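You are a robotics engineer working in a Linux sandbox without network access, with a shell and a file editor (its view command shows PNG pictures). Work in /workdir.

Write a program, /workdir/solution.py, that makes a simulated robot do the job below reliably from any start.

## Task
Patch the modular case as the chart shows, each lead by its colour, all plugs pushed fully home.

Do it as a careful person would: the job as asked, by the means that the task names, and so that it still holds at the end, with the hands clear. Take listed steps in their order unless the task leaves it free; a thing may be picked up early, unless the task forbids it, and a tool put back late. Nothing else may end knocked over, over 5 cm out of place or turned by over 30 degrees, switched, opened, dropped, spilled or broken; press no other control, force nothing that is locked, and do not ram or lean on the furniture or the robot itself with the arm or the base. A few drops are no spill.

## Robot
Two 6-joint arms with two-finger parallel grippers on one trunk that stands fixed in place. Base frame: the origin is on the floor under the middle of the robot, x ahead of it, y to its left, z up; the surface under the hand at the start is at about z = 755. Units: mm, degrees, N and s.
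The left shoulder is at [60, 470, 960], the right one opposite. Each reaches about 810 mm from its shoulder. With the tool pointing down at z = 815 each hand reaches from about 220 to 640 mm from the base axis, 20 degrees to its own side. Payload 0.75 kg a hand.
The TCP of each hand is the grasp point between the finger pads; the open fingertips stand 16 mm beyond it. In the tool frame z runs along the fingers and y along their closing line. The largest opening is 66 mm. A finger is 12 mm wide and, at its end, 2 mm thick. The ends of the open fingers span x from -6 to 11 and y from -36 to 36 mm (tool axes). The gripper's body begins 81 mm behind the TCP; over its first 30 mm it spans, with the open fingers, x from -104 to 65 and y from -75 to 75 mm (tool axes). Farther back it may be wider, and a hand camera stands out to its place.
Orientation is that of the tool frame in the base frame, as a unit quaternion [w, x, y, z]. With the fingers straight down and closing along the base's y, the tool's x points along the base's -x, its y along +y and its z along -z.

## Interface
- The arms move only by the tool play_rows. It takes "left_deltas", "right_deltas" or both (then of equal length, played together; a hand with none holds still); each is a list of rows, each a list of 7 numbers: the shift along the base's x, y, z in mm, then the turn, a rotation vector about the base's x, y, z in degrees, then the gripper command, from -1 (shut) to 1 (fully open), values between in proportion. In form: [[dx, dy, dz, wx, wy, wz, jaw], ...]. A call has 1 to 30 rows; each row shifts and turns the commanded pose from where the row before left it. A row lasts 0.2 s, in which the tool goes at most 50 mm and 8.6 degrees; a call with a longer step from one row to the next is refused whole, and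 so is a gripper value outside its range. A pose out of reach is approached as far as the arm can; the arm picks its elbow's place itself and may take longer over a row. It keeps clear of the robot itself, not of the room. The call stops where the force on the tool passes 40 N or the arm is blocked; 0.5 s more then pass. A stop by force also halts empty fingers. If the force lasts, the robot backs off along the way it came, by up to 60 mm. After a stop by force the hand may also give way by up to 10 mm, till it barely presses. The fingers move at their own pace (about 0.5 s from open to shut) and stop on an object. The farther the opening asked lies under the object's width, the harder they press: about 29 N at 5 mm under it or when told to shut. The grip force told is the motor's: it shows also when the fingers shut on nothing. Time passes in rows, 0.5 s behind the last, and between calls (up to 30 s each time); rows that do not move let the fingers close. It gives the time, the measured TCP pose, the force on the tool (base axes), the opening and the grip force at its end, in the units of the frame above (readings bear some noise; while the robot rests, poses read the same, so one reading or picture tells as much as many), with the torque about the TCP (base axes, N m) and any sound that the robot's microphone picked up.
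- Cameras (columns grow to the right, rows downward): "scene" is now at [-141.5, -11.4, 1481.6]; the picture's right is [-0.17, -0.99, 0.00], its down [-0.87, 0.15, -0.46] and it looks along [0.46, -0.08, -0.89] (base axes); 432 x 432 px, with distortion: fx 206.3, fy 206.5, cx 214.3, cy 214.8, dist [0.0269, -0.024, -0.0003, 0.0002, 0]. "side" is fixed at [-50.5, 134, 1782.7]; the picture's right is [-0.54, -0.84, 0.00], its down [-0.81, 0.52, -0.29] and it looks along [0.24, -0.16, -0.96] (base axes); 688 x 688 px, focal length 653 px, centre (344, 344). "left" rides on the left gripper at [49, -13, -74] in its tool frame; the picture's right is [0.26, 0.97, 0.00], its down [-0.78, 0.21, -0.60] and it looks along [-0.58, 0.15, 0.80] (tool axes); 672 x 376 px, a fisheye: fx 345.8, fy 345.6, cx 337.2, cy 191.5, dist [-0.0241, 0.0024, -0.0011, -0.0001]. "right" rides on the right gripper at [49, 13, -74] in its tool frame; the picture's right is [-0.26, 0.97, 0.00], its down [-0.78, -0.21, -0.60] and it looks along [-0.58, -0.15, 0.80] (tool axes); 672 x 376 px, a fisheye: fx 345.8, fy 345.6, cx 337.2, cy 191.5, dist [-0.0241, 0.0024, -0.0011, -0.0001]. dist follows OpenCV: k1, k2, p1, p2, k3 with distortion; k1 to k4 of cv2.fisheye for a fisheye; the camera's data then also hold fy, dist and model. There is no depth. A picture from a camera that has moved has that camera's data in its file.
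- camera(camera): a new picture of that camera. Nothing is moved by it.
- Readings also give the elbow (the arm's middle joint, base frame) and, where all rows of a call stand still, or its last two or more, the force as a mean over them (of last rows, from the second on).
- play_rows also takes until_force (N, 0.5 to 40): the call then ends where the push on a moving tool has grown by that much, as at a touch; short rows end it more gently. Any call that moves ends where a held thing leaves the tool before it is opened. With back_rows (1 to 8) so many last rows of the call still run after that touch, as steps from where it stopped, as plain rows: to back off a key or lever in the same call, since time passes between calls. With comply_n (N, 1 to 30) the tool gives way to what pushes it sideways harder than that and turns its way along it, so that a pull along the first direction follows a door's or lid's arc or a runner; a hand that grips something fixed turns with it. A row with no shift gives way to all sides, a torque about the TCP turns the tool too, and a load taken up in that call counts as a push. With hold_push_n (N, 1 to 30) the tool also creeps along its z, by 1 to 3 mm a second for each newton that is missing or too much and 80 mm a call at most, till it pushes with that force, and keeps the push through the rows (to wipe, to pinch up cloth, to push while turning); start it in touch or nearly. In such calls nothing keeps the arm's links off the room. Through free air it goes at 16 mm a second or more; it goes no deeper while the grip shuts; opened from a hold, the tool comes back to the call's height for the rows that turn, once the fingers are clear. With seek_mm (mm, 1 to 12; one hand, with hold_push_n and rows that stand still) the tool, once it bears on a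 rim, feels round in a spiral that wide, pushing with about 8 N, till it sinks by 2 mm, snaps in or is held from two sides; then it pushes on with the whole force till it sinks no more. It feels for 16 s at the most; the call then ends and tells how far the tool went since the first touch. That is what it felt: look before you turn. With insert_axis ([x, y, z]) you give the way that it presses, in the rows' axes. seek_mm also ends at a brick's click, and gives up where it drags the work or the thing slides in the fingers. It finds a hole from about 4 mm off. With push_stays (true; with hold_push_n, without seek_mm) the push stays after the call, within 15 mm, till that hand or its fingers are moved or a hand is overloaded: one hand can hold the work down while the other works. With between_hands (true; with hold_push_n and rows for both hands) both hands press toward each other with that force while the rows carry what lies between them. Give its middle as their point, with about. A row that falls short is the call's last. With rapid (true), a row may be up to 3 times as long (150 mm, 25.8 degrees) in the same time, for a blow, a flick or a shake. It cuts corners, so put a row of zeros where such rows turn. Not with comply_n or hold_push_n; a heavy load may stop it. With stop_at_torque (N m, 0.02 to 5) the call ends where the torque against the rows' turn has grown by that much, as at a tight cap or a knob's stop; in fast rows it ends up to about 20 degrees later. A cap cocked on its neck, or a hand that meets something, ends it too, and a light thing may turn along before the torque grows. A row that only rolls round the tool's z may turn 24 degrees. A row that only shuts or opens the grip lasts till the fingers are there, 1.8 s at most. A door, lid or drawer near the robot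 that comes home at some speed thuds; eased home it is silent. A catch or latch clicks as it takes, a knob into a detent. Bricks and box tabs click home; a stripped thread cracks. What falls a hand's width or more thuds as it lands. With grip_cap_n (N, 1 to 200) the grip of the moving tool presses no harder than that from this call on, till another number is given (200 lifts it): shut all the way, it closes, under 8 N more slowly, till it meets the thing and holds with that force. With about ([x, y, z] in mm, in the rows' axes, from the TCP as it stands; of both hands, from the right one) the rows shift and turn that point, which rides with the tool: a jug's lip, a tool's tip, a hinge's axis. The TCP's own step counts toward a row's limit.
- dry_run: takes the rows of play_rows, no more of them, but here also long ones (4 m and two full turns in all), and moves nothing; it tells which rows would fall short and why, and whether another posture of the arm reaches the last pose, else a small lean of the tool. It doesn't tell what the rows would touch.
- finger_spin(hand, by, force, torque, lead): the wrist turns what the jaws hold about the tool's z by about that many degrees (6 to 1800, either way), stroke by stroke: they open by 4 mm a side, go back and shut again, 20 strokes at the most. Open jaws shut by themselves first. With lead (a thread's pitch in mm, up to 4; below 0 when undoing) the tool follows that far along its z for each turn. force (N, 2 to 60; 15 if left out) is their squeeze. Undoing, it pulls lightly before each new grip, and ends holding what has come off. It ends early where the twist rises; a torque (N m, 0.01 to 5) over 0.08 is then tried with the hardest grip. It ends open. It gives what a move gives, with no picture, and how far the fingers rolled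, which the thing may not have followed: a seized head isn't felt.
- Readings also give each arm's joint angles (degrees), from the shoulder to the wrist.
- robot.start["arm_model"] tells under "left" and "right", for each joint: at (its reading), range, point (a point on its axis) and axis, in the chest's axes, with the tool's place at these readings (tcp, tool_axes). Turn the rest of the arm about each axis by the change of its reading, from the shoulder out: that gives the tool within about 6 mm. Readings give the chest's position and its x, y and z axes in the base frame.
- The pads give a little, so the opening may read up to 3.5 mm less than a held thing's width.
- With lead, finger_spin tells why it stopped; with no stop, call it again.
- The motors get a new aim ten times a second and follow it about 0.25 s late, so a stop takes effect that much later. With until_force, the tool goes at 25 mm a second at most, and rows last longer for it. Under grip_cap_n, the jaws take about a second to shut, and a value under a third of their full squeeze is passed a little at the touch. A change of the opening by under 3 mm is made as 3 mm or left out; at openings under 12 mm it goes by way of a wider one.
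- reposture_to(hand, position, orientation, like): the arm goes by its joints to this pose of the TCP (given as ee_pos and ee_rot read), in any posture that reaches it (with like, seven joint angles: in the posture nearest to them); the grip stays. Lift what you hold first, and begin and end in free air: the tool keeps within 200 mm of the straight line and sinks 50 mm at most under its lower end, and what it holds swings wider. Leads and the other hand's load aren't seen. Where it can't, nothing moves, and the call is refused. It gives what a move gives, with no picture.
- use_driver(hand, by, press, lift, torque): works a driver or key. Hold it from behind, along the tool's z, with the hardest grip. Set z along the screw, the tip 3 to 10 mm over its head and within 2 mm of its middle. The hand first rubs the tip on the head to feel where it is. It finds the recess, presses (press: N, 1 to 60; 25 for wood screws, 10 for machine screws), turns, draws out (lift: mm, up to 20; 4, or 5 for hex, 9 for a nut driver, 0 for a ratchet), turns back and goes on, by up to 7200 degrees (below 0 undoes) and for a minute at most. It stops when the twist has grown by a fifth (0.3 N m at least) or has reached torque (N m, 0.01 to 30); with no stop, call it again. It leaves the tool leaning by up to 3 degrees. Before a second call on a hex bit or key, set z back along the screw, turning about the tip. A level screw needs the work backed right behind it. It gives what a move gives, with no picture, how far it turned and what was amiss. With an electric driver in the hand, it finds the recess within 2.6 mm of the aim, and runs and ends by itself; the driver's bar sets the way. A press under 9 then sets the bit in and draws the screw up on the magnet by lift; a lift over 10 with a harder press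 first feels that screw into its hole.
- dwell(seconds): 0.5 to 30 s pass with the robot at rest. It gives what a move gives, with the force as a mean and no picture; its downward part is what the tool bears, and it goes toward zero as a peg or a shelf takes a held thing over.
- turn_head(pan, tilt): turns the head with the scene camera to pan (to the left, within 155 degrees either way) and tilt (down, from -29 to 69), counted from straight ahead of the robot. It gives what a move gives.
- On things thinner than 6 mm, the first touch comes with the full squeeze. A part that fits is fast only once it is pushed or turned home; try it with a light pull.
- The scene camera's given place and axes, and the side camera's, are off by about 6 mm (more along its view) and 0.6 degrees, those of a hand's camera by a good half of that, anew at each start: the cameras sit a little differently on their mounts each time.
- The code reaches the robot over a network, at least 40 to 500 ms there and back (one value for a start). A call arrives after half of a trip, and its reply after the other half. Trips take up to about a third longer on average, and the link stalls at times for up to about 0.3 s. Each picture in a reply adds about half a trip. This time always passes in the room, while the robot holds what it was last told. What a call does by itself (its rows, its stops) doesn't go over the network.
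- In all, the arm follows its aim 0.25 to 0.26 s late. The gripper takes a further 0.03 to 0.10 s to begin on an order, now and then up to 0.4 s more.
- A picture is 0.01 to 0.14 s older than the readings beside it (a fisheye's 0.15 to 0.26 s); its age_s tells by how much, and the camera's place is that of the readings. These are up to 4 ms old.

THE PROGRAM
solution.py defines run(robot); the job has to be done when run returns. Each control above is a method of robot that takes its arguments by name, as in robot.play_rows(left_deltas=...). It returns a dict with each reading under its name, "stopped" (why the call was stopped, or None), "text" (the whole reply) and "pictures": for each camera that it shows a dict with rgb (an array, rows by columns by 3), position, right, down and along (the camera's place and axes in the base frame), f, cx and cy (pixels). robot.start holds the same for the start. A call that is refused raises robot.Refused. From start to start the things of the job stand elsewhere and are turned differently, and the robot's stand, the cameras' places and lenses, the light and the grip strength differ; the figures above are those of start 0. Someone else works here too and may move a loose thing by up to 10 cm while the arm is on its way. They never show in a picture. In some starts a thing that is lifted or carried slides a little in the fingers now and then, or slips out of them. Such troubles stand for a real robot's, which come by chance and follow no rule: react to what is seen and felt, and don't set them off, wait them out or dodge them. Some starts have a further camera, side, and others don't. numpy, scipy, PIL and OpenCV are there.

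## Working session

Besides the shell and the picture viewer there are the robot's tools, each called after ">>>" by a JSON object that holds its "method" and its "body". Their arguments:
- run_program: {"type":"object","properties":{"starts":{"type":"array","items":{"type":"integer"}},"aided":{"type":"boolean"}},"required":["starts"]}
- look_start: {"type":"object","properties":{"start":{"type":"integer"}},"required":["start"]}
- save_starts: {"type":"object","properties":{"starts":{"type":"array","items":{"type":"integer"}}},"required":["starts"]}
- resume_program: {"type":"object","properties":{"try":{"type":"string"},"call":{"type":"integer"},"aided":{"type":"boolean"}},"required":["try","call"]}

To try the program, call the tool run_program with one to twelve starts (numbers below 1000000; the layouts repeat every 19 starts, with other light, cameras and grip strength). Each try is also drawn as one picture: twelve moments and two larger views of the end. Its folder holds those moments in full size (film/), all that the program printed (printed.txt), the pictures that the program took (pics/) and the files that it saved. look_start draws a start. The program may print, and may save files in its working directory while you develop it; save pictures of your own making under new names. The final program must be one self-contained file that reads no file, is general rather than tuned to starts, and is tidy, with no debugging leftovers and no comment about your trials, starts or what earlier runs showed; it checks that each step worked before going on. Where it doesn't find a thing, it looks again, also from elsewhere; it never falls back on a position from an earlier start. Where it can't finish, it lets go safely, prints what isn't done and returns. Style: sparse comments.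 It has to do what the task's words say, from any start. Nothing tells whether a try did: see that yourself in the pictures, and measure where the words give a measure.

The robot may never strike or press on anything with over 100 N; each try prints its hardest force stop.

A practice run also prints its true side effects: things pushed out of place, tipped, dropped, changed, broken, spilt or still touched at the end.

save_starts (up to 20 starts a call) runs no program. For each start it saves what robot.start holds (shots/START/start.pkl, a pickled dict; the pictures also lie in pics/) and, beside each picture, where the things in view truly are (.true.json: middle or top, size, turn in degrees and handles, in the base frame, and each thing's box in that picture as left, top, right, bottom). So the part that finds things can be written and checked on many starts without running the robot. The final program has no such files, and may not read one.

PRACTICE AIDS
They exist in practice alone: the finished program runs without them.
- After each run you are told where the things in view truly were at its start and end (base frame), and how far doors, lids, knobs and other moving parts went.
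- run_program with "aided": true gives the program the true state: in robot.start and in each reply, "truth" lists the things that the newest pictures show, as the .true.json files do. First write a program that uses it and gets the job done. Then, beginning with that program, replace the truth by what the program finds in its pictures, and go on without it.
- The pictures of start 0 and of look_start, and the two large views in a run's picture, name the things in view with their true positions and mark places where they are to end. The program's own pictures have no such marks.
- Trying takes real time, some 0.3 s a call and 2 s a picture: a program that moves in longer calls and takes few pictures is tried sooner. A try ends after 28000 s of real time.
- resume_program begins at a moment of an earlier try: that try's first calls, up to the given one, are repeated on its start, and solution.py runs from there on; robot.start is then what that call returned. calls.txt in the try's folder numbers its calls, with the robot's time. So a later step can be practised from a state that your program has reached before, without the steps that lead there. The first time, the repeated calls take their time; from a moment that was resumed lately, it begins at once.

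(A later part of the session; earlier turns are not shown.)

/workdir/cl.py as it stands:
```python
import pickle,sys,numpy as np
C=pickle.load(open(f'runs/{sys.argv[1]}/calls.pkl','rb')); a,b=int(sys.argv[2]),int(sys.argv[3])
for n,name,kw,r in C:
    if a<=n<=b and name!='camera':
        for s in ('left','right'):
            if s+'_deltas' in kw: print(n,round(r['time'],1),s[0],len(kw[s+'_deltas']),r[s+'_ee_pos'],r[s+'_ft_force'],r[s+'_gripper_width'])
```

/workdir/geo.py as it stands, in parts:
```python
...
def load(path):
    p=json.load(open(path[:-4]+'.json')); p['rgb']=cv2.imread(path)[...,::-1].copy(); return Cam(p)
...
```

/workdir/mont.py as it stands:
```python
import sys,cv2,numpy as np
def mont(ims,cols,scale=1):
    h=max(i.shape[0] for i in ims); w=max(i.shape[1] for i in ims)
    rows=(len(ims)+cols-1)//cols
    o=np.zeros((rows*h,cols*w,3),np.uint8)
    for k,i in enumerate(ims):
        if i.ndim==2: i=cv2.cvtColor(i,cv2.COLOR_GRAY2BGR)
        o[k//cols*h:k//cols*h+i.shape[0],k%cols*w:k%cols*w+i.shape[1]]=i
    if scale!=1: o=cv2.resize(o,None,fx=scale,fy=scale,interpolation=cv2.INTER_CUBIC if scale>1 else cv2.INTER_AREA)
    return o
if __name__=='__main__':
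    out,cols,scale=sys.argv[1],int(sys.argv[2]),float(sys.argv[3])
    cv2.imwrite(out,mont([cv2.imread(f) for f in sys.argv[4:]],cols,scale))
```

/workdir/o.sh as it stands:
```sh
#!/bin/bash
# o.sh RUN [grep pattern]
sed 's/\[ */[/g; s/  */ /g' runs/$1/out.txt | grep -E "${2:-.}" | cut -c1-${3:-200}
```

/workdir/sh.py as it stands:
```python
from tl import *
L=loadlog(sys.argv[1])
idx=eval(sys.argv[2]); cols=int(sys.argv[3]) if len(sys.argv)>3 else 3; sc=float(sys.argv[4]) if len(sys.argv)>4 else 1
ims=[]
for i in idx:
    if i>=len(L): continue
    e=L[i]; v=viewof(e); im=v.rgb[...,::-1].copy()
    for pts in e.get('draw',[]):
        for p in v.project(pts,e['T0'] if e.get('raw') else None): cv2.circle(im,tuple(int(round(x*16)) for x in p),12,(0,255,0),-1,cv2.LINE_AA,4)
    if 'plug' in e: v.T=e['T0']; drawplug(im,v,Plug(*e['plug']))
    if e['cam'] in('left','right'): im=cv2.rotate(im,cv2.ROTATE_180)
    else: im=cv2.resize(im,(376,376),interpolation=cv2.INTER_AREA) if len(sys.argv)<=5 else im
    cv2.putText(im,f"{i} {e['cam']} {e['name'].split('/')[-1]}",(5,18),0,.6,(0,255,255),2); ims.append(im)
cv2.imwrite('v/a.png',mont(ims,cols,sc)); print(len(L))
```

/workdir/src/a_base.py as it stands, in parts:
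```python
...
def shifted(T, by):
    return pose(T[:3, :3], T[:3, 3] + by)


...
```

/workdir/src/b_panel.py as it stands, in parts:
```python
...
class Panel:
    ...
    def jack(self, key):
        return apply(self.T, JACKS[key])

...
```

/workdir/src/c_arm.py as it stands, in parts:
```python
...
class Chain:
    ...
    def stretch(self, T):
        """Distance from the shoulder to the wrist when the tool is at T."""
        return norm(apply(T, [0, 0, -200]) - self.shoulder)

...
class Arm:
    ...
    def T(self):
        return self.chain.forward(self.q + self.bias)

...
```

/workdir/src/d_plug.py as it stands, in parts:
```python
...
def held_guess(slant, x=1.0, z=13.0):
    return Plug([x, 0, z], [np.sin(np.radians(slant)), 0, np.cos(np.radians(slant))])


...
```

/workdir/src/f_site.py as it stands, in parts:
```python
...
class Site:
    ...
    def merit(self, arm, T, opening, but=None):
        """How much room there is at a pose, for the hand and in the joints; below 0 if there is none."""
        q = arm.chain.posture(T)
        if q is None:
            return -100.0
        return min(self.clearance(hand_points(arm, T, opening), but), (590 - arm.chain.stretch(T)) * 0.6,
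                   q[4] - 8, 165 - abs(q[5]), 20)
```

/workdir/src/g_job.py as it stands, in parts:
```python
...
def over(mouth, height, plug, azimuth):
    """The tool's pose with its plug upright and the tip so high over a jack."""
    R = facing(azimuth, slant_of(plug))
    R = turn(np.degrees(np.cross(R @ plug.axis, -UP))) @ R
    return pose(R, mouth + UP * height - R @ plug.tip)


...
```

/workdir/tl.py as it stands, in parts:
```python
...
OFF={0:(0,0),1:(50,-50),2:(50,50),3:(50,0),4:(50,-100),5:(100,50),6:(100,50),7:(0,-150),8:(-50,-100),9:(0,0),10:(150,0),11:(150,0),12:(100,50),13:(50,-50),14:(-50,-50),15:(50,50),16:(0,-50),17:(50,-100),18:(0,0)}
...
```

View /workdir/v/a.png

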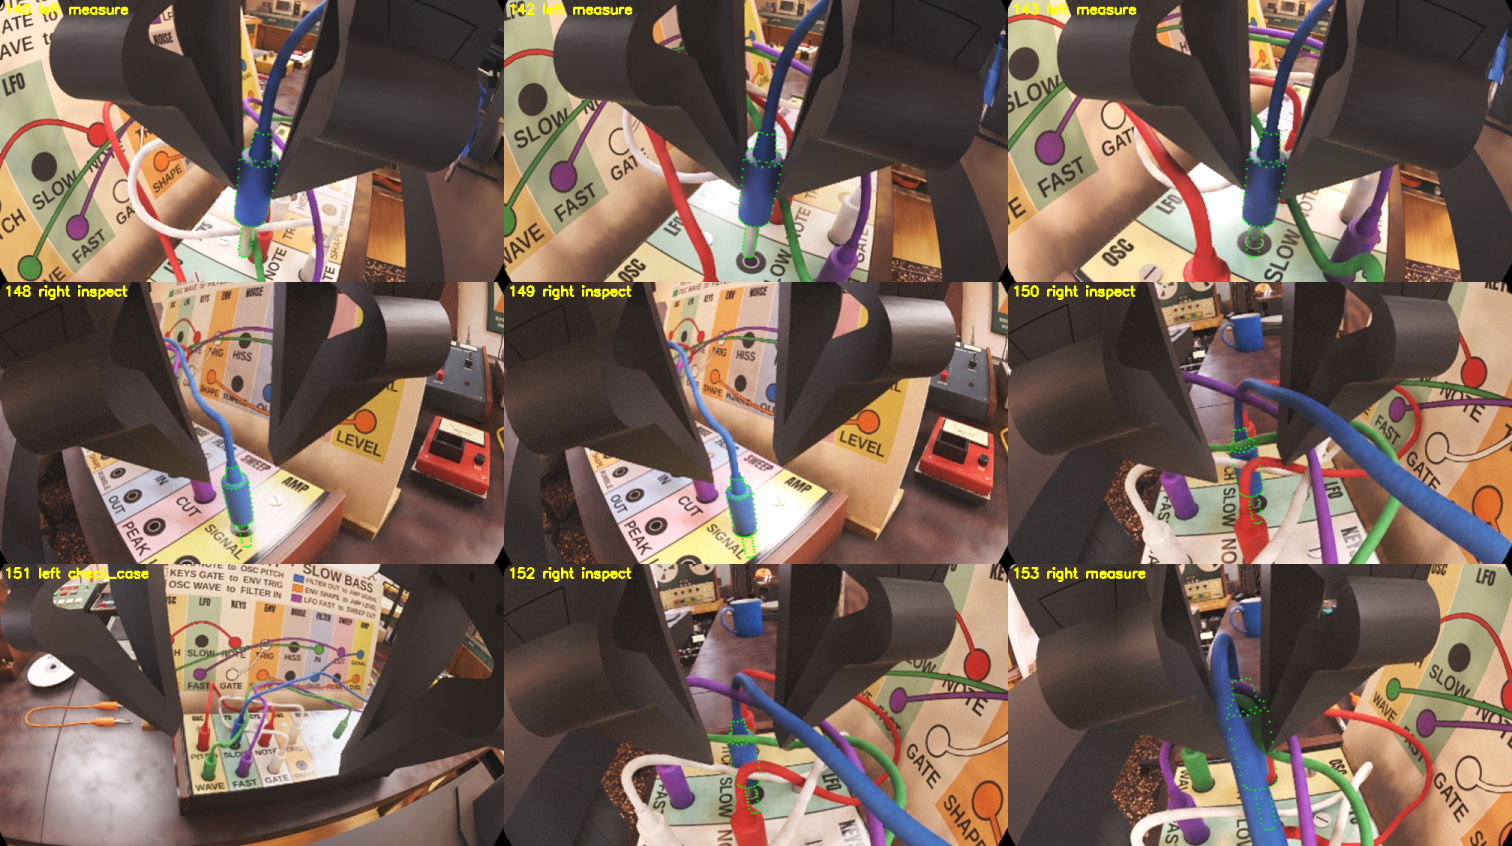

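```bash
cd /workdir && for s in 0 27 48; do echo == $s; sed 's/\[ */[/g; s/  */ /g' runs/022_start$s/out.txt | grep -B9 "did not go into" | grep -E "held|entered|push|panel" | sed -E 's/c=\[[^]]*\] tip=\[[^]]*\]//' | cut -c1-170; done; echo; grep -c entered runs/022_start*/out.txt
```

```text
== 0
#122 t=157 p34 held l 0.66 n3 slant 22.9  (own 0.66 alone 0.67 23.1 0.3) w=12.7 | T z=904 err=[2.2 -1.2 1.3] tilt 0.5/1 dir 1.5
#122 t=157 p34 panel 32 [0.3 -0.7 0.2]
#125 t=160 p35 held l 0.66 n4 slant 23.0  (own 0.66 alone 0.66 23.2 0.5) w=12.7 | T z=873 err=[3. -1.1 0.8] tilt 0.3/0 dir 0.3
#125 t=160 p35 panel 24 [0.6 -0.4 0.2]
#128 t=163 p36 held l 0.66 n4 slant 23.1  (own 0.66 alone 0.67 23.3 0.3) w=12.7 | T z=853 err=[3.8 -1.2 0.3] tilt 0.4/0 dir 0.4
#128 t=163 p36 panel 18 [0.6 0. 0.4]
#137 t=171 p37 held l 0.65 n4 slant 23.2  (own 0.62 alone 0.69 24.5 0.7) w=12.7 | T z=842 err=[3.7 -0.8 0.2] tilt 0.5/0 dir 1.4
#137 t=171 p37 entered [1.5 -2.9 -0.6]
#281 t=334 p66 held l 0.63 n2 slant 23.2  (own 0.56 alone 0.56 23.4 0.2) w=12.7 | T z=901 err=[2.7 -1.1 0.1] tilt 1.6/2 dir 1.3
#281 t=334 p66 panel 21 [-0. -0.3 0.5]
#284 t=337 p67 held l 0.61 n3 slant 23.3  (own 0.56 alone 0.56 23.3 0.1) w=12.7 | T z=874 err=[2.4 -1. 0.6] tilt 0.1/0 dir 0.1
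#284 t=337 p67 panel 19 [0.2 0.3 0.2]
#287 t=340 p68 held l 0.58 n4 slant 23.3  (own 0.51 alone 0.51 24.1 0.6) w=12.7 | T z=852 err=[2.4 -0.7 0.6] tilt 0.3/0 dir 0.3
#287 t=340 p68 panel 15 [0.3 0.1 0. ]
#292 t=345 p69 held l 0.54 n1 slant 25.7  (own 0.54 alone 0.54 25.7 0.0) w=12.7 | T z=841 err=[3.3 -1.4 -0.6] tilt 1.8/1 dir 0.5
#292 t=345 p69 entered [0.7 -1.2 -1.6]
#453 t=526 p103 held r 0.58 n2 slant 24.7  (own 0.57 alone 0.57 24.9 0.5) w=12.7 | T z=911 err=[3.3 -1.9 -0.5] tilt 0.5/1 dir 2.3
#453 t=526 p103 panel 15 [-0.1 -0.8 -0.5]
#456 t=529 p104 held r 0.58 n3 slant 24.6  (own 0.59 alone 0.59 24.6 0.2) w=12.7 | T z=874 err=[3. -1. -0.2] tilt 0.3/1 dir 1.4
#456 t=529 p104 panel 23 [-0.1 -0.5 -0.4]
#459 t=532 p105 held r 0.58 n4 slant 24.7  (own 0.58 alone 0.58 25.3 0.4) w=12.7 | T z=852 err=[3.1 -1.3 -0.9] tilt 0.3/1 dir 2.1
#459 t=532 p105 panel 25 [0.2 -0.4 -0.5]
#464 t=536 p106 held r 0.58 n4 slant 25.2  (own 0.60 alone 0.63 25.8 0.5) w=12.7 | T z=841 err=[3.7 -1.5 -1.1] tilt 0.3/0 dir 2.3
#464 t=536 p106 entered [1.5 2.4 -1.5]
== 27
#763 t=1068 p143 panel 16 [0.3 -0.2 -0.2]
#766 t=1072 p144 held r 0.40 n3 slant 26.0  (own 0.36 alone 0.40 23.5 2.3) w=12.6 | T z=869 err=[-2. 1.4 -0.5] tilt 0.6/1
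#766 t=1072 p144 panel 26 [-0. -0.2 -0.2]
#769 t=1076 p145 held r 0.38 n4 slant 26.1  (own 0.32 alone 0.39 36.5 6.5) w=12.6 | T z=852 err=[-2.2 1.4 -0.4] tilt 0.1/1
#769 t=1076 p145 panel 33 [-0. -0.3 -0.1]
#773 t=1083 p145 push 8 2 [-0.4 -0.1 -8.9] [0.7 2.8 3.5] 
#774 t=1084 p145 push 12 2 [-0.5 -0.1 -11.6] [-2.8 0.2 8.2] 
#776 t=1085 p146 held r 0.52 n1 slant 15.7  (own 0.52 alone 0.52 15.7 0.0) w=12.6 | T z=831 err=[-9.6 -0.5 -10.1] tilt 10.6/1
#776 t=1085 p146 entered [-3.5 2.6 -20.2]
== 48
#659 t=852 p139 held l 0.61 n2 slant 24.8  (own 0.58 alone 0.59 24.9 0.1) w=12.8 | T z=900 err=[3.2 2.1 -0.7] tilt 1.2/2 dir 0.8
#659 t=852 p139 panel 16 [-0.6 -0.4 0.3]
#662 t=855 p140 held l 0.61 n3 slant 24.8  (own 0.61 alone 0.61 24.8 0.1) w=12.8 | T z=869 err=[2.3 2.3 -1.3] tilt 0.7/1 dir 2.4
#662 t=855 p140 panel 20 [-0.7 -0.4 0.5]
#665 t=858 p141 held l 0.61 n4 slant 24.8  (own 0.59 alone 0.59 25.0 0.3) w=12.8 | T z=850 err=[3. 1.7 -1.5] tilt 0.2/1 dir 1.6
#665 t=858 p141 panel 27 [-0.7 -0.5 0.4]
#672 t=865 p142 held l 0.59 n4 slant 24.8  (own 0.58 alone 0.59 24.9 0.3) w=12.8 | T z=845 err=[2.8 1.9 -1.1] tilt 1.3/2
#672 t=865 p142 entered [2.4 -3.6 1.9]

runs/022_start0/out.txt:15
runs/022_start107/out.txt:12
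runs/022_start27/out.txt:14
runs/022_start3/out.txt:12
runs/022_start48/out.txt:14
runs/022_start7/out.txt:16
```

```bash
cd /workdir && sed 's/\[ */[/g; s/  */ /g' runs/022_start48/out.txt | grep -B12 -A12 ">>#404" | cut -c1-170; for s in 7 48; do sed 's/\[ */[/g; s/  */ /g' runs/022_start$s/out.txt | grep -m1 -B7 "fingers missed" | cut -c1-220; done
```

```text
#387 t=511 p88 push 20 0 [0.4 -0.2 -19.9] [-2.6 4.8 0.1] 
#391 t=515 p89 panel 11 [-0.5 -0.3 0.4]
#391 t=515 p89 standing [0.60 c=[417.8 79.8 832.4] ax=[0.01, -0.01, -1.0]] | T z=824 err=[1.9 1.7 -1.6] tilt 0.8/1 dir 1.1 [0.8 -0.5 -19.2]
#395 t=520 p89 neck 5.8 [1.1 -1.4 0.3 -0.3 -0.3 0.2]
#396 t=522 p89 push 19 8 [1.4 -1.4 -16.8] [4.5 -7.6 19.4] 
#397 t=523 p89 push 20 11 [1.5 -1. -17.5] [7.2 -9.5 23.8] 
#398 t=524 p89 push 20 14 [1.5 -1.1 -18. ] [7.7 -8.9 26.7] 
#399 t=525 p89 push 21 17 [1.6 -1.3 -18. ] [3. 0.1 25.3] 
#400 t=526 p89 push 21 20 [1.5 -1.1 -18.1] [7.6 -6.4 30.9] 
#401 t=527 p89 push 21 23 [0.8 -0.8 -19.4] [2.7 1.3 29.9] 
#402 t=528 p89 push 22 26 [0.4 -0.2 -22.1] [10.4 -8.3 35.3] 
#403 t=529 p89 push 25 26 [0.4 -0.2 -22.1] [9.3 -9.2 36.7] 
 >>#404 ['stopped in row 2 (left hand): the force on the tool passed its limit at 40 N (the readings are from after the stop); the commanded pose is now the measured one'
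#408 t=534 p90 panel 13 [-0.3 -0.2 0.4]
#408 t=534 p90 standing [0.57 c=[418. 79.8 828.4] ax=[-0.0, 0.0, -1.0]] | T z=820 err=[1.9 1.8 -1.6] tilt 0.1/1 dir 1.8 [0.4 -0.2 -23.3]
#411 t=538 p90 neck 5.8 [0.1 0.2 -0.4 -0.3 -0.1 0.1]
#412 t=539 p90 push 24 8 [1.7 -1.2 -21.1] [-1.7 2.5 17.7] 
#413 t=541 p90 push 24 11 [1.6 -1.6 -21.2] [-0.5 1.4 21.7] 
#414 t=542 p90 push 24 14 [0.1 -0.6 -23.3] [1.8 -1.5 22. ] 
#415 t=543 p90 push 26 14 [0.1 -0.6 -23.3] [-3.1 5.2 24.4] 
#416 t=544 p90 push 26 17 [0.1 -0.4 -27. ] [2.3 -1.9 23.9] 
 >>#417 ['heard: snap']
#417 t=545 p90 push 30 17 [0.9 -1.1 -29. ] [-0.4 -0.3 28.6] heard: snap
#418 t=546 p90 push 29 0 [1. -1. -28.8] [-4.4 7.5 5.1] heard: snap
#422 t=550 p91 panel 14 [-0.3 0.1 0.3]
#94 t=150 p25 hanging [0.58 c=[147.3 10.5 906.8] ax=[-0.0, 0.08, -1.0]] | T z=898 err=[-1.8 -2.7 -1.2] tilt 4.7/3 [7.7 15.9 6.3]
#96 t=152 p26 hanging [0.59 c=[146.3 6.6 908.6] ax=[-0.0, 0.1, -0.99]] | T z=898 err=[-2.7 -6.4 0.6] tilt 5.8/3 [6.7 12. 8. ]
#98 t=155 p27 hanging [0.57 c=[146.5 6.3 908.6] ax=[-0.0, 0.11, -0.99]] | T z=898 err=[-2.6 -6.5 0.7] tilt 6.5/3 [7. 11.8 8.1]
#101 t=159 p28 near [0.48 c=[147.4 8.6 907.9] ax=[-0.01, 0.08, -1.0]] | T z=898 err=[-1.7 -4.7 -0. ] tilt 4.4/3
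#104 t=162 p29 near [0.64 c=[146.7 10.9 907. ] ax=[-0.01, 0.06, -1.0]] | T z=898 err=[-2.4 -2.5 -0.9] tilt 3.7/3
#110 t=170 p30 there [0.65 c=[145.9 10. 907.6] ax=[-0.02, 0.07, -1.0]] | T z=898 err=[-3.3 -3.3 -0.4] tilt 4.0/3 [7.5 11.5 16.5] [4. -0.6 0.7]
#115 t=174 p31 there [0.66 c=[146. 10.2 907.4] ax=[-0.01, 0.07, -1.0]] | T z=898 err=[-3.1 -3. -0.6] tilt 4.2/3 [1. 12.8 15.5] [-2.3 0.7 -0.3]
red lead: the fingers missed the plug
 >>#821 ['left hand out of reach, approached as far as the arm can: row 13 (row 13: joint 5 at its end (1 is at the shoulder); short by 5.0 mm and 1.0 degrees)']
#825 t=1061 p169 hanging [0.58 c=[126.5 -4.1 905.3] ax=[-0.01, 0.09, -1.0]] | T z=893 err=[-15.6 -1.2 2.3] tilt 5.2/3 [-20.4 2.6 5.3]
#827 t=1064 p170 hanging [0.59 c=[134.7 -1. 901.7] ax=[0.03, 0.06, -1.0]] | T z=893 err=[0.1 -0.4 -1.3] tilt 4.0/2 [-12.2 5.7 1.6]
#829 t=1066 p171 hanging [0.58 c=[135.1 0.9 900.6] ax=[0.02, 0.06, -1.0]] | T z=892 err=[3.3 0.5 -1.4] tilt 3.8/3 [-11.8 7.5 0.5]
#832 t=1070 p172 near [0.58 c=[130.4 -0.5 901.9] ax=[0.02, 0.08, -1.0]] | T z=892 err=[-0.5 -1.7 -0.1] tilt 4.4/3
#835 t=1073 p173 near [0.60 c=[130.8 -1.1 902.3] ax=[0.02, 0.08, -1.0]] | T z=892 err=[0. -2.2 0.3] tilt 5.0/3
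#839 t=1078 p174 there [0.63 c=[130.9 0.5 901.6] ax=[0.01, 0.07, -1.0]] | T z=892 err=[0. -0.8 -0.4] tilt 3.9/3 [1.9 -12.4 16.7] [-1.4 -0.4 0.9]
orange lead: the fingers missed the plug
```

```bash
cd /workdir && python3 cl.py 022_start7 111 118; python3 cl.py 022_start48 836 842; python3 sh.py 022_start7 "[31,33,38,39]" 2 1; cp v/a.png v/b.png; python3 sh.py 022_start48 "[174,176,181,182]" 2 1; grep -h " there " runs/022_start*/out.txt | sed 's/\[ */[/g; s/  */ /g' | awk -F'tilt [0-9./]*' '{print $2}' | cut -c1-60 | paste - - - | head -20
```

```text
111 171.2 r 1 [162.3, 6.1, 927.3] [2.5, 12.0, -2.1] 65.9
112 172.2 r 1 [163.1, 5.4, 927.4] [3.9, 12.3, -1.3] 65.9
113 173.2 r 1 [162.6, 3.0, 923.7] [1.0, 2.6, 5.3] 65.9
116 176.8 r 3 [162.1, 3.1, 923.2] [1.1, 0.7, 4.4] 0.0
117 178.4 r 3 [162.1, 3.1, 923.2] [1.0, 0.2, 4.0] 26.0
118 179.6 r 2 [161.8, 2.3, 932.9] [0.2, -1.6, -7.1] 26.0
836 1074.8 r 3 [109.8, -31.2, 912.3] [-0.4, -12.0, -1.2] 65.8
837 1076.6 r 5 [120.9, -9.3, 913.3] [-0.1, -13.1, -1.3] 65.8
840 1079.9 r 3 [121.0, -9.0, 913.3] [-0.7, -5.8, 1.4] 0.0
841 1081.8 r 3 [121.1, -9.1, 913.3] [-0.4, 3.1, 1.5] 26.1
842 1082.9 r 2 [122.1, -7.9, 929.5] [-0.1, -0.3, -7.7] 26.1
517
203
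 [5.9 12.5 12.9] [2.5 0.5 -2.9]	 [4.6 11.4 16.3] [1.3 -0.6 0.4]	 [3.9 -12.5 16. ] [0.5 -0.5 0.2]
 [3.9 12.2 13. ] [0.6 0.1 -2.8]		 [3.2 11.8 14.7] [-0.1 -0.1 -1.1]
 [3.7 12. 13.2] [0.3 -0. -2.7]	 [3.7 11.9 14.9] [0.5 -0.2 -0.9]	 [4.1 11.6 17.6] [0.6 -0.4 1.8]
 [4.1 -12.4 16.4] [0.8 -0.4 0.7]		 [2.7 11.2 15.3] [-0.6 -0.8 -0.4]
 [4.5 12. 13.8] [1.1 -0.1 -2. ]	 [3.5 11.4 14.7] [0.2 -0.6 -1.2]	 [2.5 -11.4 15. ] [-0.8 0.7 -0.8]
 [3.3 12.3 14.9] [0. 0.2 -0.9]		 [5.2 -12.7 14.8] [1.8 -0.7 -0.9]
 [3. 13. 15.9] [-0.4 1. 0. ]	 [2.3 -12.8 15.8] [-1. -0.9 -0. ]	 [2.9 -12.4 16.1] [-0.5 -0.5 0.3]
 [5.1 11.9 15.2] [1.8 -0.1 -0.7]		 [4.4 11. 15.2] [1.1 -0.8 -0.7]
 [3.1 -13.1 16.1] [-0.3 -1.2 0.2]	 [4.6 12.7 14.6] [1.4 0.7 -1.3]	 [3.9 11.3 16.4] [0.5 -0.6 0.6]
 [4.4 12.5 13.3] [1.1 0.4 -2.5]		 [5.2 12.1 15.5] [1.8 0.2 -0.3]
 [1.9 -12.4 16.7] [-1.4 -0.4 0.9]	 [3.7 -12.1 14.8] [0.3 -0.2 -1. ]	 [7.5 11.5 16.5] [4. -0.6 0.7]
 [1. 12.8 15.5] [-2.3 0.7 -0.3]	 [2.9 12.6 15.5] [-0.4 0.6 -0.3]	 [2.8 -11.6 16.4] [-0.5 0.4 0.5]
 [3. -12.2 16. ] [-0.4 -0.3 0.2]		 [5.8 10.8 15.8] [2.3 -1.1 0. ]
 [3.9 11.1 15.8] [0.6 -0.9 -0.1]		
```

View /workdir/v/b.png

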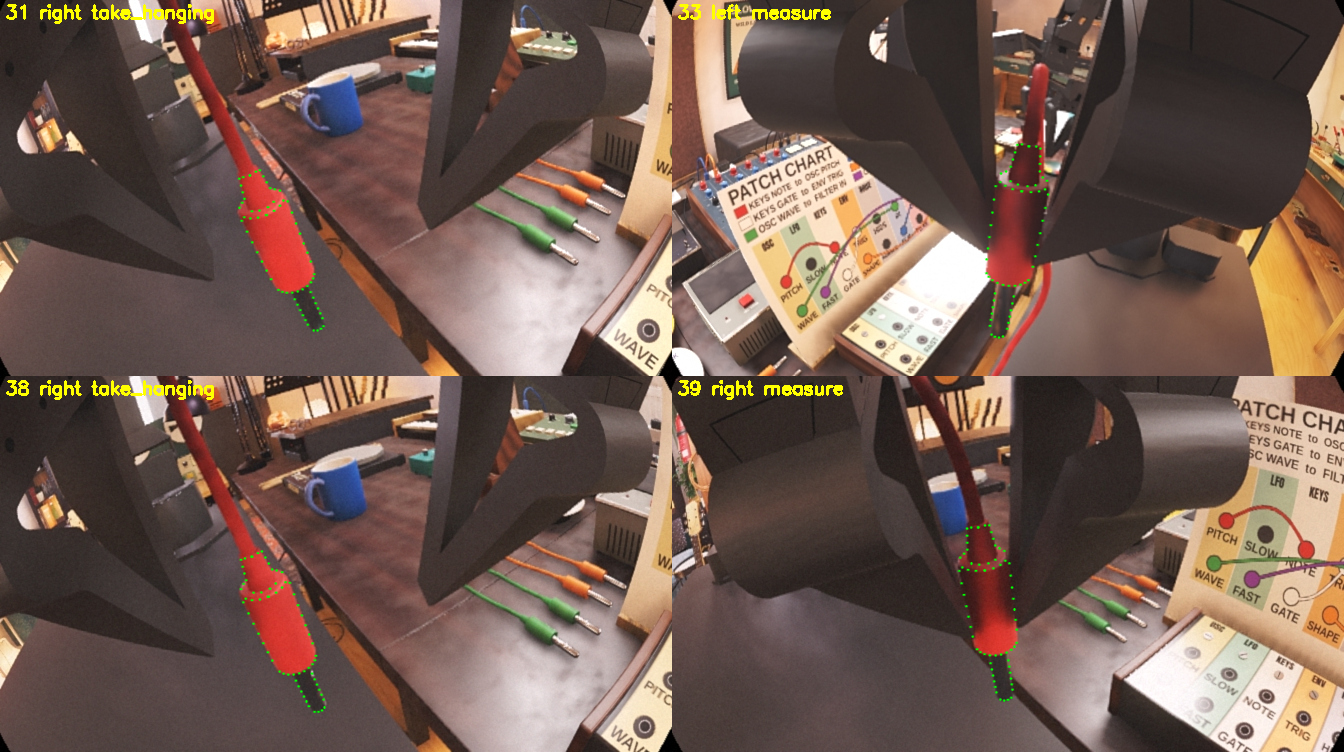

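```bash
cd /workdir && cat > t30.py <<'E'
import re,sys,glob
for f in sorted(glob.glob('runs/02[02]_start*/out.txt')):
    last={}
    for l in open(f):
        l=re.sub(r'\[ +','[',re.sub(' +',' ',l))
        if ' done ' in l or 'lying' in l or 'lead:' in l: last={}
        m=re.match(r'#(\d+) t=(\d+) p(\d+) held (\w) ([\d.]+) n(\d) slant ([-\d.]+) c=\[([^\]]*)\]',l)
        if m:
            c=[float(x) for x in m[8].split()]; s=float(m[7]); a=m[4]
            if a in last and last[a][1]<45 and (abs(c[2]-last[a][0][2])>2 or abs(s-last[a][1])>5): print(f[5:18],m[1],a,m[5],last[a],c,s)
            last[a]=(c,s)
        if 'entered' in l: last.pop(a,None)
E
python3 t30.py | head -40; cat tl.py | head -60
```

```text
020_start0/ou 722 r 0.58 ([0.4, -0.1, 13.5], 23.9) [1.2, 0.3, 11.4] 19.1
022_start107/ 627 r 0.58 ([0.8, 0.5, 15.0], 33.0) [0.4, 0.6, 14.9] 24.2
022_start107/ 771 l 0.62 ([1.7, -0.0, 11.1], 34.8) [1.5, -0.1, 11.1] 27.6
022_start27/o 271 r 0.60 ([1.3, 0.1, 13.2], 23.5) [1.3, 0.3, 10.2] 20.6
022_start27/o 776 r 0.52 ([2.1, -0.2, 14.5], 26.1) [15.2, 1.2, 18.4] 15.7
import glob,pickle,json,time,sys,os
for f in sorted(glob.glob('/workdir/src/[a-y]_*.py')): exec(compile(open(f).read(),f,'exec'))
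from mont import mont
np.set_printoptions(precision=2,suppress=True,linewidth=200)
def loadv(path):
    p=json.load(open(path[:-4]+'.json')); p['rgb']=cv2.imread(path)[...,::-1].copy(); return View(p)
def save(path,rgb): cv2.imwrite(path,np.ascontiguousarray(rgb[...,::-1]) if rgb.ndim==3 else rgb)
def quatR(q): return Rotation.from_quat([q[1],q[2],q[3],q[0]]).as_matrix()
OFF={0:(0,0),1:(50,-50),2:(50,50),3:(50,0),4:(50,-100),5:(100,50),6:(100,50),7:(0,-150),8:(-50,-100),9:(0,0),10:(150,0),11:(150,0),12:(100,50),13:(50,-50),14:(-50,-50),15:(50,50),16:(0,-50),17:(50,-100),18:(0,0)}
def loadlog(run): return pickle.load(open(f'/workdir/runs/{run}/log.pkl','rb'))
def viewof(e,key='T'):
    sh=dict(e['shot'])
    if 'rgb' not in sh: sh['rgb']=cv2.imdecode(sh['jpg'],1)[...,::-1].copy()
    v=View(sh); v.T=e[key]; return v
class FakeArm: pass
def fullview(L,i,cast=None):
    e=L[i]; v=viewof(e); a=FakeArm(); A=e['arms'][e['cam']]; a.side=e['cam']; a.sign=1 if a.side=='left' else -1
    a.mount=A['mount']; a.cast=A.get('cast') if cast is None else cast; v.arm=a; v.width=A['width']; v.q=A['q']; v.tool=A['T']; return v
def tplugs(truth,name):
    P=[t for t in truth or [] if t['name']==name+' modular plug']; L=[t for t in truth or [] if t['name']==name+' modular lead']; out=[]
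    for t in P:
        c=np.array(t['centre']); d=None
        if L and 'corners' in L[0]:
            rear=min(np.array(L[0]['corners']),key=lambda k:abs(norm(k-c)-33))
            if abs(norm(rear-c)-33)<3: d=unit(c-rear)
        out.append((c,d,t['tilt']))
    return out
def drawplug(im,v,p,col=(0,255,0)):
    pts=placed(p.outline(v.eye)[0],v.eye,p.centre[None],p.axis[None])[0]
    for u in v.project(pts): cv2.circle(im,tuple(int(round(x*16)) for x in u),10,col,-1,cv2.LINE_AA,4)
```

```bash
cd /workdir && cat src/d_plug.py
```

```text
# Tints of the lead colours against the panel's mean, as (hue in degrees, strength).
PALETTE = {"red": (26, 0.85), "orange": (62, 0.6), "yellow": (86, 0.75), "green": (158, 0.42),
           "blue": (-119, 0.62), "purple": (-40, 0.5), "white": (-100, 0.06)}
BODY_RADIUS, BODY_END, PIN_RADIUS, PIN_END = 7.0, 15.0, 3.0, 45.0
FOUND = 0.43
SHADE = 0.25  # how far a hand's shadow can shift a tint
FINGER = np.array([[x * w, y, z] for x in (-1, 1) for w, y, z in ((4.5, 0, 17), (4.5, 2, 17), (28, 9, -54), (28, 34, -54))])


def hue(colour):
    return np.array([np.cos(np.radians(PALETTE[colour][0])), np.sin(np.radians(PALETTE[colour][0]))])


def colour_gap(tint, colour):
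    strength = PALETTE[colour][1]
    return norm(tint - hue(colour) * np.clip(tint @ hue(colour), 0.7 * strength, 2.5 * strength))


def colour_named(tint):
    return min(PALETTE, key=lambda colour: colour_gap(tint, colour))


def finger_mask(view, sides=(-1, 1)):
    mask = np.zeros(view.rgb.shape[:2], np.uint8)
    for side in sides:
        corners = (FINGER + [0, view.width / 2, 0]) * [1, side, 1]
        edges = np.linspace(corners[:, None], corners[None], 8).reshape(-1, 3)
        cv2.fillConvexPoly(mask, cv2.convexHull(np.int32(view.project(edges, view.arm.mount))), 1)
    return cv2.dilate(mask, np.ones((5, 5), np.uint8))


def features(view):
    """Per pixel: log brightness, two tints, and whether the fingers leave it free."""
    rgb = cv2.GaussianBlur(view.rgb.astype(np.float32), (0, 0), 0.7)
    free = 1 - finger_mask(view)
    free[[0, -1]] = free[:, [0, -1]] = 0
    return np.dstack([0.7 * np.log(rgb.mean(2) + 20), tints(rgb) - view.arm.cast, free]).astype(np.float32)


class Sight:
    """A view prepared for fitting plugs: its edges by direction and, if a colour is given, where that stands out."""

    def __init__(self, view, colour=None, fingers=(-1, 1)):
        rgb = view.rgb.astype(np.float32)
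        image = np.dstack([np.log(rgb.mean(2) + 30), 0.8 * tints(rgb)]).astype(np.float32)
        y, x = np.mgrid[-5:6, -5:6]
        maps = []
        for a in np.arange(12) * np.pi / 12:
            across, along = x * np.cos(a) + y * np.sin(a), y * np.cos(a) - x * np.sin(a)
            kernel = across * np.exp(-(across / 0.9) ** 2 / 2 - (along / 2.2) ** 2 / 2)
            maps.append(np.linalg.norm(cv2.filter2D(image, -1, kernel / (kernel * across).sum()), axis=2))
        maps = np.minimum(maps / (2 * cv2.GaussianBlur(np.max(maps, 0), (0, 0), 2.5) + 0.016), 1)
        self.free = 1 - finger_mask(view, fingers)
        self.free[[0, -1]] = self.free[:, [0, -1]] = 0
        self.sharp = np.concatenate(np.where(self.free, maps, 0.27) * 255).astype(np.uint8)
        self.wide = cv2.blur(cv2.dilate(self.sharp, np.ones((3, 3), np.uint8)), (3, 3))
        self.view, self.colour = view, colour
        if colour:
            direction = [1, 0, 0] if colour == "white" else [0, *hue(colour)]
            self.response = np.dstack([features(view)[..., :3] @ direction, self.free]).astype(np.float32)

    def score(self, outline, centres, axes, tolerance=0.0):
        """How well each of these plugs' outlines agrees with the picture, allowing for so many mm."""
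        view, (points, tangents, weights), height = self.view, outline, len(self.free)
        centre, axis = centres.mean(0, keepdims=True), unit(axes.mean(0, keepdims=True))
        mean = view.project(placed(points, view.eye, centre, axis))[0]
        normals = unit(view.project(placed(points + 0.1 * tangents, view.eye, centre, axis))[0] - mean) @ [[0, 1], [-1, 0]]
        normals *= np.sign((normals * (mean - view.project(centre))).sum(1, keepdims=True))
        pixels = view.project(placed(points, view.eye, centres, axes))
        layer = np.round(np.arctan2(normals[:, 1], normals[:, 0]) * 12 / np.pi) % 12
        stacked = np.stack([pixels[..., 0], np.clip(pixels[..., 1], 0, height - 1) + layer * height], -1)
        score = view.sample(stacked, self.sharp if tolerance < 0.5 else self.wide) @ weights / 255
        if not self.colour:
            return score
        body = points[:, 0] <= BODY_END
        band_px = max(1.5, min(tolerance, 3.5) * view.f[0] / norm(centre - view.eye))
        inner, outer = (view.sample((pixels + k * band_px * normals)[:, body], self.response) for k in (-1, 1))
        step, seen = inner[..., 0] - outer[..., 0], inner[..., 1] * outer[..., 1]
        return 0.65 * score + 0.35 * (seen * step / (np.abs(step) + 0.1) + (1 - seen) * 0.25).mean(1)

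    def rate(self, plug):
        return float(self.score(plug.outline(self.view.eye), plug.centre[None], plug.axis[None])[0])


class Plug:
    """centre: the middle of the coloured body; axis: toward the pin's tip."""

    def __init__(self, centre, axis, score=0.0):
        self.centre, self.axis, self.score = np.array(centre, float), unit(axis), score

    @property
    def tip(self):
        return self.centre + PIN_END * self.axis

    def moved(self, T):
        return Plug(apply(T, self.centre), T[:3, :3] @ self.axis, self.score)

    def tint(self, view):
        uv = view.project(self.centre + np.arange(-8, 13, 2)[:, None] * self.axis)
        return np.median(tints(view.sample(uv[None])[0].astype(float)), 0) - view.arm.cast

    def outline(self, eye, pin=True):
        """The edges that an eye sees, as points and tangents (along, toward the eye, across) with weights."""
        ahead = (eye - self.centre) @ self.axis
        arcs = [(-25, 2.7, (0, 40), 1), (-14.8, 6.5, (0, 20, 40, 60), 1), (15, 6.8, (7, 22, 37, 51, 66), 1.3)]
        if ahead < -25:
            arcs += [(-15.2, 4.1, (17, 50), 1), (-14.8, 6.5, (110, 130), 1)]
        if ahead > 25:
            arcs += [(15, 3, (25,), 1), (15, 6.8, (110, 130), 1)]
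        rows = [(t, r * np.cos(a), r * np.sin(a), 0, -np.sin(a), np.cos(a), weight)
                for t, r, angles, weight in arcs for a in np.radians(angles)]
        rows += [(t, 0, 6.24 + 0.14 * t, 1, 0, 0.14, 0.7) for t in (-24, -22, -20, -18)]
        rows += [(t, 0, 6.9, 1, 0, 0, 0.5) for t in range(-12, 13, 4)]
        rows += [(t, 0, PIN_RADIUS, 1, 0, 0, 0.6) for t in np.linspace(25, 41, 6)]
        middle = PIN_END - PIN_RADIUS
        end = unit([norm(np.cross(eye - self.centre, self.axis)), middle - ahead])
        rows += [(*([middle, 0] + out * end), across, *(-lean * end), 1, 2) for out, across, lean in ((2.9, 0.7, 0.2), (2.3, 2, 0.7))]
        rows = np.array([row for row in rows if pin or row[0] <= BODY_END])
        rows = np.r_[rows, rows * [1, 1, -1, 1, 1, -1, 1]]
        return rows[:, :3], rows[:, 3:6], rows[:, 6] / rows[:, 6].sum()


def placed(points, eye, centres, axes):
    """An outline's points for each of several plugs."""
    across = unit(np.cross(axes, eye - centres))
    return centres[:, None] + points @ np.stack([axes, np.cross(across, axes), across], 1)


def fit_plug(sights, guess, spread, pin=True, **effort):
    """The plug whose outline fits the sights best; spread: rows of one-sigma changes of centre and axis."""
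    spread = np.array(spread, float)
    levers = np.hypot(np.linalg.norm(spread[:, :3], axis=1), 15 * np.linalg.norm(spread[:, 3:], axis=1))
    outlines = [guess.outline(sight.view.eye, pin) for sight in sights]

    def rate(z, tolerance):
        centres, axes = guess.centre + z @ spread[:, :3], unit(guess.axis + z @ spread[:, 3:])
        return np.mean([sight.score(outline, centres, axes, tolerance) for sight, outline in zip(sights, outlines)], 0)

    score, z = search(rate, levers, **effort)
    return Plug(guess.centre + z @ spread[:, :3], guess.axis + z @ spread[:, 3:], score)


def lying_spread(plug, place, degrees):
    yaw = np.cross(UP, plug.axis) * np.radians(degrees)
    return [[place, 0, 0, 0, 0, 0], [0, place, 0, 0, 0, 0], [0, 0, 0.5, 0, 0, 0], [0, 0, 0, *yaw]]


def hanging_spread(plug, eye, across, depth, height, degrees):
    away = unit((plug.centre - eye) * [1, 1, 0])
    side, tip = np.cross(UP, away), np.radians(degrees)
    return [[*(side * across), 0, 0, 0], [*(unit(plug.centre - eye) * depth), 0, 0, 0], [0, 0, height, 0, 0, 0],
            [0, 0, 0, *(side * tip)], [0, 0, 0, *(away * tip)]]


def plug_template(yaw, step):
    reach = int(30 / step)
    x, y = np.mgrid[-reach:reach + 1, -reach:reach + 1] * -step
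    t, s = x * np.cos(yaw) + y * np.sin(yaw), np.abs(y * np.cos(yaw) - x * np.sin(yaw))
    shape = s < np.interp(t, [-30, -25, -15.1, -15, 15, 15.1], [2, 2.7, 4.3, 7, 7, 0])
    around = (s < 14) & (np.abs(t) < 24) & ~shape
    return (shape / shape.sum() - around / around.sum()).astype(np.float32)


def plug_guesses(sight, frame, reach, yaws, leeway):
    """Places in a frame's xy plane where the picture shows a plug-sized patch of the colour."""
    extent = (-reach - 25, reach + 25)
    sheet, yaws = Sheet(frame, extent, extent, 1.5), np.radians(yaws)
    response, free = np.moveaxis(sheet.render(sight.view, sight.response)[0], 2, 0).copy()
    maps = np.array([cv2.filter2D(response, -1, plug_template(yaw, sheet.step)) for yaw in yaws])
    for r, c, _ in peaks(maps.max(0) * (free > 0.5), 0.04, 13, 12):
        yaw = yaws[maps[:, round(r), round(c)].argmax()]
        guess = Plug(sheet.world([r, c]), frame[:3, :2] @ [np.cos(yaw), np.sin(yaw)])
        tint = guess.tint(sight.view)
        near = np.abs(apply(inv(frame), guess.centre)).max() < reach
        if near and colour_gap(tint, sight.colour) <= colour_gap(tint, colour_named(tint)) + leeway:
            yield guess


def lying_plugs(view, colour, level, centre, reach, leeway=0.0):
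    """Plugs of a colour that lie on a level surface near a place, best first."""
    sight, plugs = Sight(view, colour), []
    frame = pose(np.eye(3), [*centre[:2], level + BODY_RADIUS])
    for guess in plug_guesses(sight, frame, reach, range(0, 360, 12), leeway):
        ways = [Plug(guess.centre, way * guess.axis) for way in (1, -1)]
        plugs.append(best_of(fit_plug([sight], p, lying_spread(p, 2.5, 7), first=800, size=100, seeds=2, rounds=7) for p in ways))
    plugs = sorted((p for p in plugs if p.score > FOUND), key=lambda p: -p.score)
    return [p for i, p in enumerate(plugs) if all(norm(p.centre - other.centre) > 12 for other in plugs[:i])]


def hanging_plug(view, colour, centre, reach):
    sight, toward = Sight(view, colour), unit((view.eye - centre) * [1, 1, 0])
    frame = pose(np.array([UP, np.cross(toward, UP), toward]).T, centre)
    plugs = [fit_plug([sight], guess, hanging_spread(guess, view.eye, 2, 15, 3, 5), first=4000, size=150, seeds=3)
             for guess in plug_guesses(sight, frame, reach, range(156, 205, 8), SHADE)]
    return best_of(plug for plug in plugs if angle(plug.axis, -UP) < 18)


def standing_plug(view, colour, jack, depth):
    """The plug in a jack, looked for with its tip about so deep under the panel."""
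    sight = Sight(view, None if colour == "white" else colour)
    guess, tip = Plug(jack + UP * (PIN_END - depth), -UP), np.radians(1.5)
    spread = [[0, 0, 6, 0, 0, 0], [0.6, 0, 0, 0, 0, 0], [0, 0.6, 0, 0, 0, 0], [-20 * tip, 0, 0, tip, 0, 0], [0, -20 * tip, 0, 0, tip, 0]]
    return fit_plug([sight], guess, spread, pin=False, first=2000, size=150, seeds=3)


def best_of(plugs):
    return max(plugs, key=lambda p: p.score, default=Plug(np.zeros(3), -UP))


def held_guess(slant, x=1.0, z=13.0):
    return Plug([x, 0, z], [np.sin(np.radians(slant)), 0, np.cos(np.radians(slant))])


def slant_of(plug):
    """The angle of a held plug from the fingers' direction, toward the camera."""
    return float(np.degrees(np.arctan2(plug.axis[0], plug.axis[2])))


def held_sight(view):
    """What a hand's camera sees between its fingers, in tool axes."""
    own = copy.copy(view)
    own.T = view.arm.mount
    return Sight(own, fingers=(-view.arm.sign,))


def held_plug(sights, guess, place=5.0, degrees=10.0):
    """The plug between the fingers, in tool axes."""
    guess = Plug(guess.centre * [1, 0, 1], guess.axis * [1, 0, 1])
    pitch = np.cross([0, 1, 0], guess.axis) * np.radians(degrees)
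    spread = [[place, 0, 0, 0, 0, 0], [0, 0, place, 0, 0, 0], [0, 0.5, 0, 0, 0, 0], [0, 0, 0, *pitch], [0, 0, 0, 0, 0.015, 0]]
    return fit_plug(sights, guess, spread, first=10000, size=200, seeds=4, rounds=10)
```

```bash
cd /workdir && cat >> tl.py <<'E'
class _U(pickle.Unpickler):
    def persistent_load(s,n): return None if n=='spy' else globals()[n]
def loadck(path): return _U(open(path,'rb')).load()
E
cat > t31.py <<'E'
from tl import *
j=loadck('runs/022_start7/ck_648.pkl'); j.note=lambda *a:None
print(j.site.seated)
for key in ((0,3),(0,4),(1,4),(0,5)):
    for slant in (25,30,35,40,45,50):
        p=held_guess(slant); out=[]
        for depth in (16,30):
            m=[(round(j.site.merit(j.arms[0],over(j.panel.jack(key),-depth,p,az),26,key),1),int(az)) for az in -np.arange(10,125,10)]
            out.append(max(m))
        print(key,slant,out, round(j.arms[0].chain.stretch(over(j.panel.jack(key),-16,p,-70))), round(j.arms[0].chain.stretch(over(j.panel.jack(key),70,p,-70))))
E
python3 t31.py
```

```text
{(1, 2): 'red', (1, 0): 'red', (0, 2): 'white', (1, 3): 'white', (0, 0): 'green', (1, 5): 'green', (0, 1): 'purple', (1, 6): 'purple'}
(0, 3) 25 [(-100.0, -10), (-100.0, -10)] 614 629
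(0, 3) 30 [(-100.0, -10), (-100.0, -10)] 596 611
(0, 3) 35 [(6.1, -70), (5.8, -80)] 580 593
(0, 3) 40 [(np.float64(11.9), -80), (np.float64(9.9), -80)] 564 576
(0, 3) 45 [(np.float64(11.0), -80), (np.float64(10.7), -80)] 550 560
(0, 3) 50 [(np.float64(8.7), -80), (np.float64(7.5), -80)] 537 545
(0, 4) 25 [(-100.0, -10), (-100.0, -10)] 651 666
(0, 4) 30 [(-100.0, -10), (-100.0, -10)] 634 648
(0, 4) 35 [(-100.0, -10), (-100.0, -10)] 618 630
(0, 4) 40 [(-100.0, -10), (-100.0, -10)] 602 614
(0, 4) 45 [(1.3, -70), (1.6, -70)] 588 598
(0, 4) 50 [(9.2, -70), (np.float64(7.9), -80)] 575 583
(1, 4) 25 [(-100.0, -10), (-100.0, -10)] 665 679
(1, 4) 30 [(-100.0, -10), (-100.0, -10)] 648 661
(1, 4) 35 [(-100.0, -10), (-100.0, -10)] 631 644
(1, 4) 40 [(-100.0, -10), (-100.0, -10)] 616 627
(1, 4) 45 [(-100.0, -10), (-100.0, -10)] 602 611
(1, 4) 50 [(0.9, -70), (1.0, -70)] 588 596
(0, 5) 25 [(-100.0, -10), (-100.0, -10)] 690 703
(0, 5) 30 [(-100.0, -10), (-100.0, -10)] 672 685
(0, 5) 35 [(-100.0, -10), (-100.0, -10)] 656 668
(0, 5) 40 [(-100.0, -10), (-100.0, -10)] 640 651
(0, 5) 45 [(-100.0, -10), (-100.0, -10)] 626 635
(0, 5) 50 [(-100.0, -10), (-100.0, -10)] 613 621
```

```bash
cd /workdir && cat > t31.py <<'E'
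from tl import *
j=loadck('runs/022_start7/ck_648.pkl'); j.note=lambda *a:None
T0=j.panel.T.copy(); C0=j.site.chart.copy(); print(T0[:3,3])
for off in sorted(set(OFF.values())):
    d=np.r_[np.array(off)-OFF[7],0]; j.panel.T=shifted(T0,d); j.site.chart=shifted(C0,d); row=[]
    for key in ((0,3),(0,4),(0,5)):
        r=[]
        for slant in (25,32,39,45):
            p=held_guess(slant)
            m=max((round(j.site.merit(j.arms[0],over(j.panel.jack(key),-20,p,az),26,key)),int(az)) for az in -np.arange(10,125,10))
            r.append('  -' if m[0]<-50 else f'{m[0]:3d}')
        row.append(''.join(r))
    print(f'{str(off):12}',[k for k in OFF if OFF[k]==off],'|'.join(row))
E
python3 t31.py
```

```text
[ 304.46 -212.3   805.32]
(-50, -100)  [8]  16 13 12  5|  0 15 15 10|  -  -  5 14
(-50, -50)   [14]  17 16 15  5| 20 20 15  6|  6 19 19 11
(0, -150)    [7]   -  0 11 11|  -  -  -  1|  -  -  -  -
(0, -50)     [16]  16 16 15 10| 20 20 20 18|  - 12 20 20
(0, 0)       [0, 9, 18]  17 16 15 10| 20 20 20 18| 20 20 20 18
(50, -100)   [4, 17]   3 13 11 11|  -  -  9 14|  -  -  -  -
(50, -50)    [1, 13]  16 13 15 14|  8 20 20 20|  -  1 14 20
(50, 0)      [3]  17 16 15 14| 20 20 20 20| 14 20 20 20
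(50, 50)     [2, 15]  17 16 15 14| 20 20 20 20| 20 20 20 20
(100, 50)    [5, 6, 12]  17 16 15 14| 20 20 20 20| 20 20 20 20
(150, 0)     [10, 11]  16 16 15 14|  5 20 20 20|  -  0 13 19
```

```bash
cd /workdir && python3 sh.py 022_start7 "[157,159,162,163,166,305,307,309,311]" 3 0.7; ./o.sh 022_start7 "hanging \[" 150 | sed -n '95,108p'; grep -h "hanging \[" runs/022_start{0,3,27,48,107}/out.txt | wc -l
```

```text
517
#1377 t=2000 p311 hanging [0.00 c=[0. 0. 0.] ax=[-0.0, -0.0, -1.0]] | T z=926 err=[-164. 37. -936.] tilt 0.0/50 [-142.5 -3.4 -904.3]
#1379 t=2002 p312 hanging [0.00 c=[0. 0. 0.] ax=[-0.0, -0.0, -1.0]] | T z=926 err=[-164. 37. -936.] tilt 0.0/50 [-142.5 -3.4 -904.3]
#1381 t=2004 p313 hanging [0.00 c=[0. 0. 0.] ax=[-0.0, -0.0, -1.0]] | T z=926 err=[-164. 37. -936.] tilt 0.0/50 [-142.5 -3.4 -904.3]
#1395 t=2026 p316 hanging [0.00 c=[0. 0. 0.] ax=[-0.0, -0.0, -1.0]] | T z=937 err=[-161. 37. -947.] tilt 0.0/50 [-139.3 -4.9 -914.6]
#1397 t=2028 p317 hanging [0.00 c=[0. 0. 0.] ax=[-0.0, -0.0, -1.0]] | T z=937 err=[-161. 37. -947.] tilt 0.0/50 [-139.3 -4.9 -914.6]
#1399 t=2030 p318 hanging [0.37 c=[192.2 -29.9 978.5] ax=[0.25, 0.07, -0.96]] | T z=937 err=[33.8 7.7 31.8] tilt 15.3/50 [52.9 -34.8 63.9]
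#1401 t=2033 p319 hanging [0.00 c=[0. 0. 0.] ax=[-0.0, -0.0, -1.0]] | T z=937 err=[-161. 37. -947.] tilt 0.0/50 [-139.3 -4.9 -914.6]
#1403 t=2035 p320 hanging [0.00 c=[0. 0. 0.] ax=[-0.0, -0.0, -1.0]] | T z=937 err=[-161. 37. -947.] tilt 0.0/50 [-139.3 -4.9 -914.6]
#1405 t=2037 p321 hanging [0.38 c=[192.9 -31.6 978.2] ax=[0.25, 0.09, -0.96]] | T z=937 err=[34.4 6.4 31.6] tilt 15.6/50 [53.6 -36.5 63.6]
#1407 t=2040 p322 hanging [0.00 c=[0. 0. 0.] ax=[-0.0, -0.0, -1.0]] | T z=937 err=[-161. 37. -947.] tilt 0.0/50 [-139.3 -4.9 -914.6]
#1409 t=2042 p323 hanging [0.00 c=[0. 0. 0.] ax=[-0.0, -0.0, -1.0]] | T z=937 err=[-161. 37. -947.] tilt 0.0/50 [-139.3 -4.9 -914.6]
#1411 t=2044 p324 hanging [0.38 c=[193.5 -33.8 977.8] ax=[0.25, 0.1, -0.96]] | T z=937 err=[35. 4.2 31.2] tilt 15.5/50 [54.2 -38.7 63.2]
#1413 t=2046 p325 hanging [0.00 c=[0. 0. 0.] ax=[-0.0, -0.0, -1.0]] | T z=937 err=[-161. 37. -947.] tilt 0.0/50 [-139.3 -4.9 -914.6]
#1427 t=2068 p328 hanging [0.00 c=[0. 0. 0.] ax=[-0.0, -0.0, -1.0]] | T z=927 err=[-161. 36. -937.] tilt 0.0/50 [-139.9 -5.3 -905.3]
134
```

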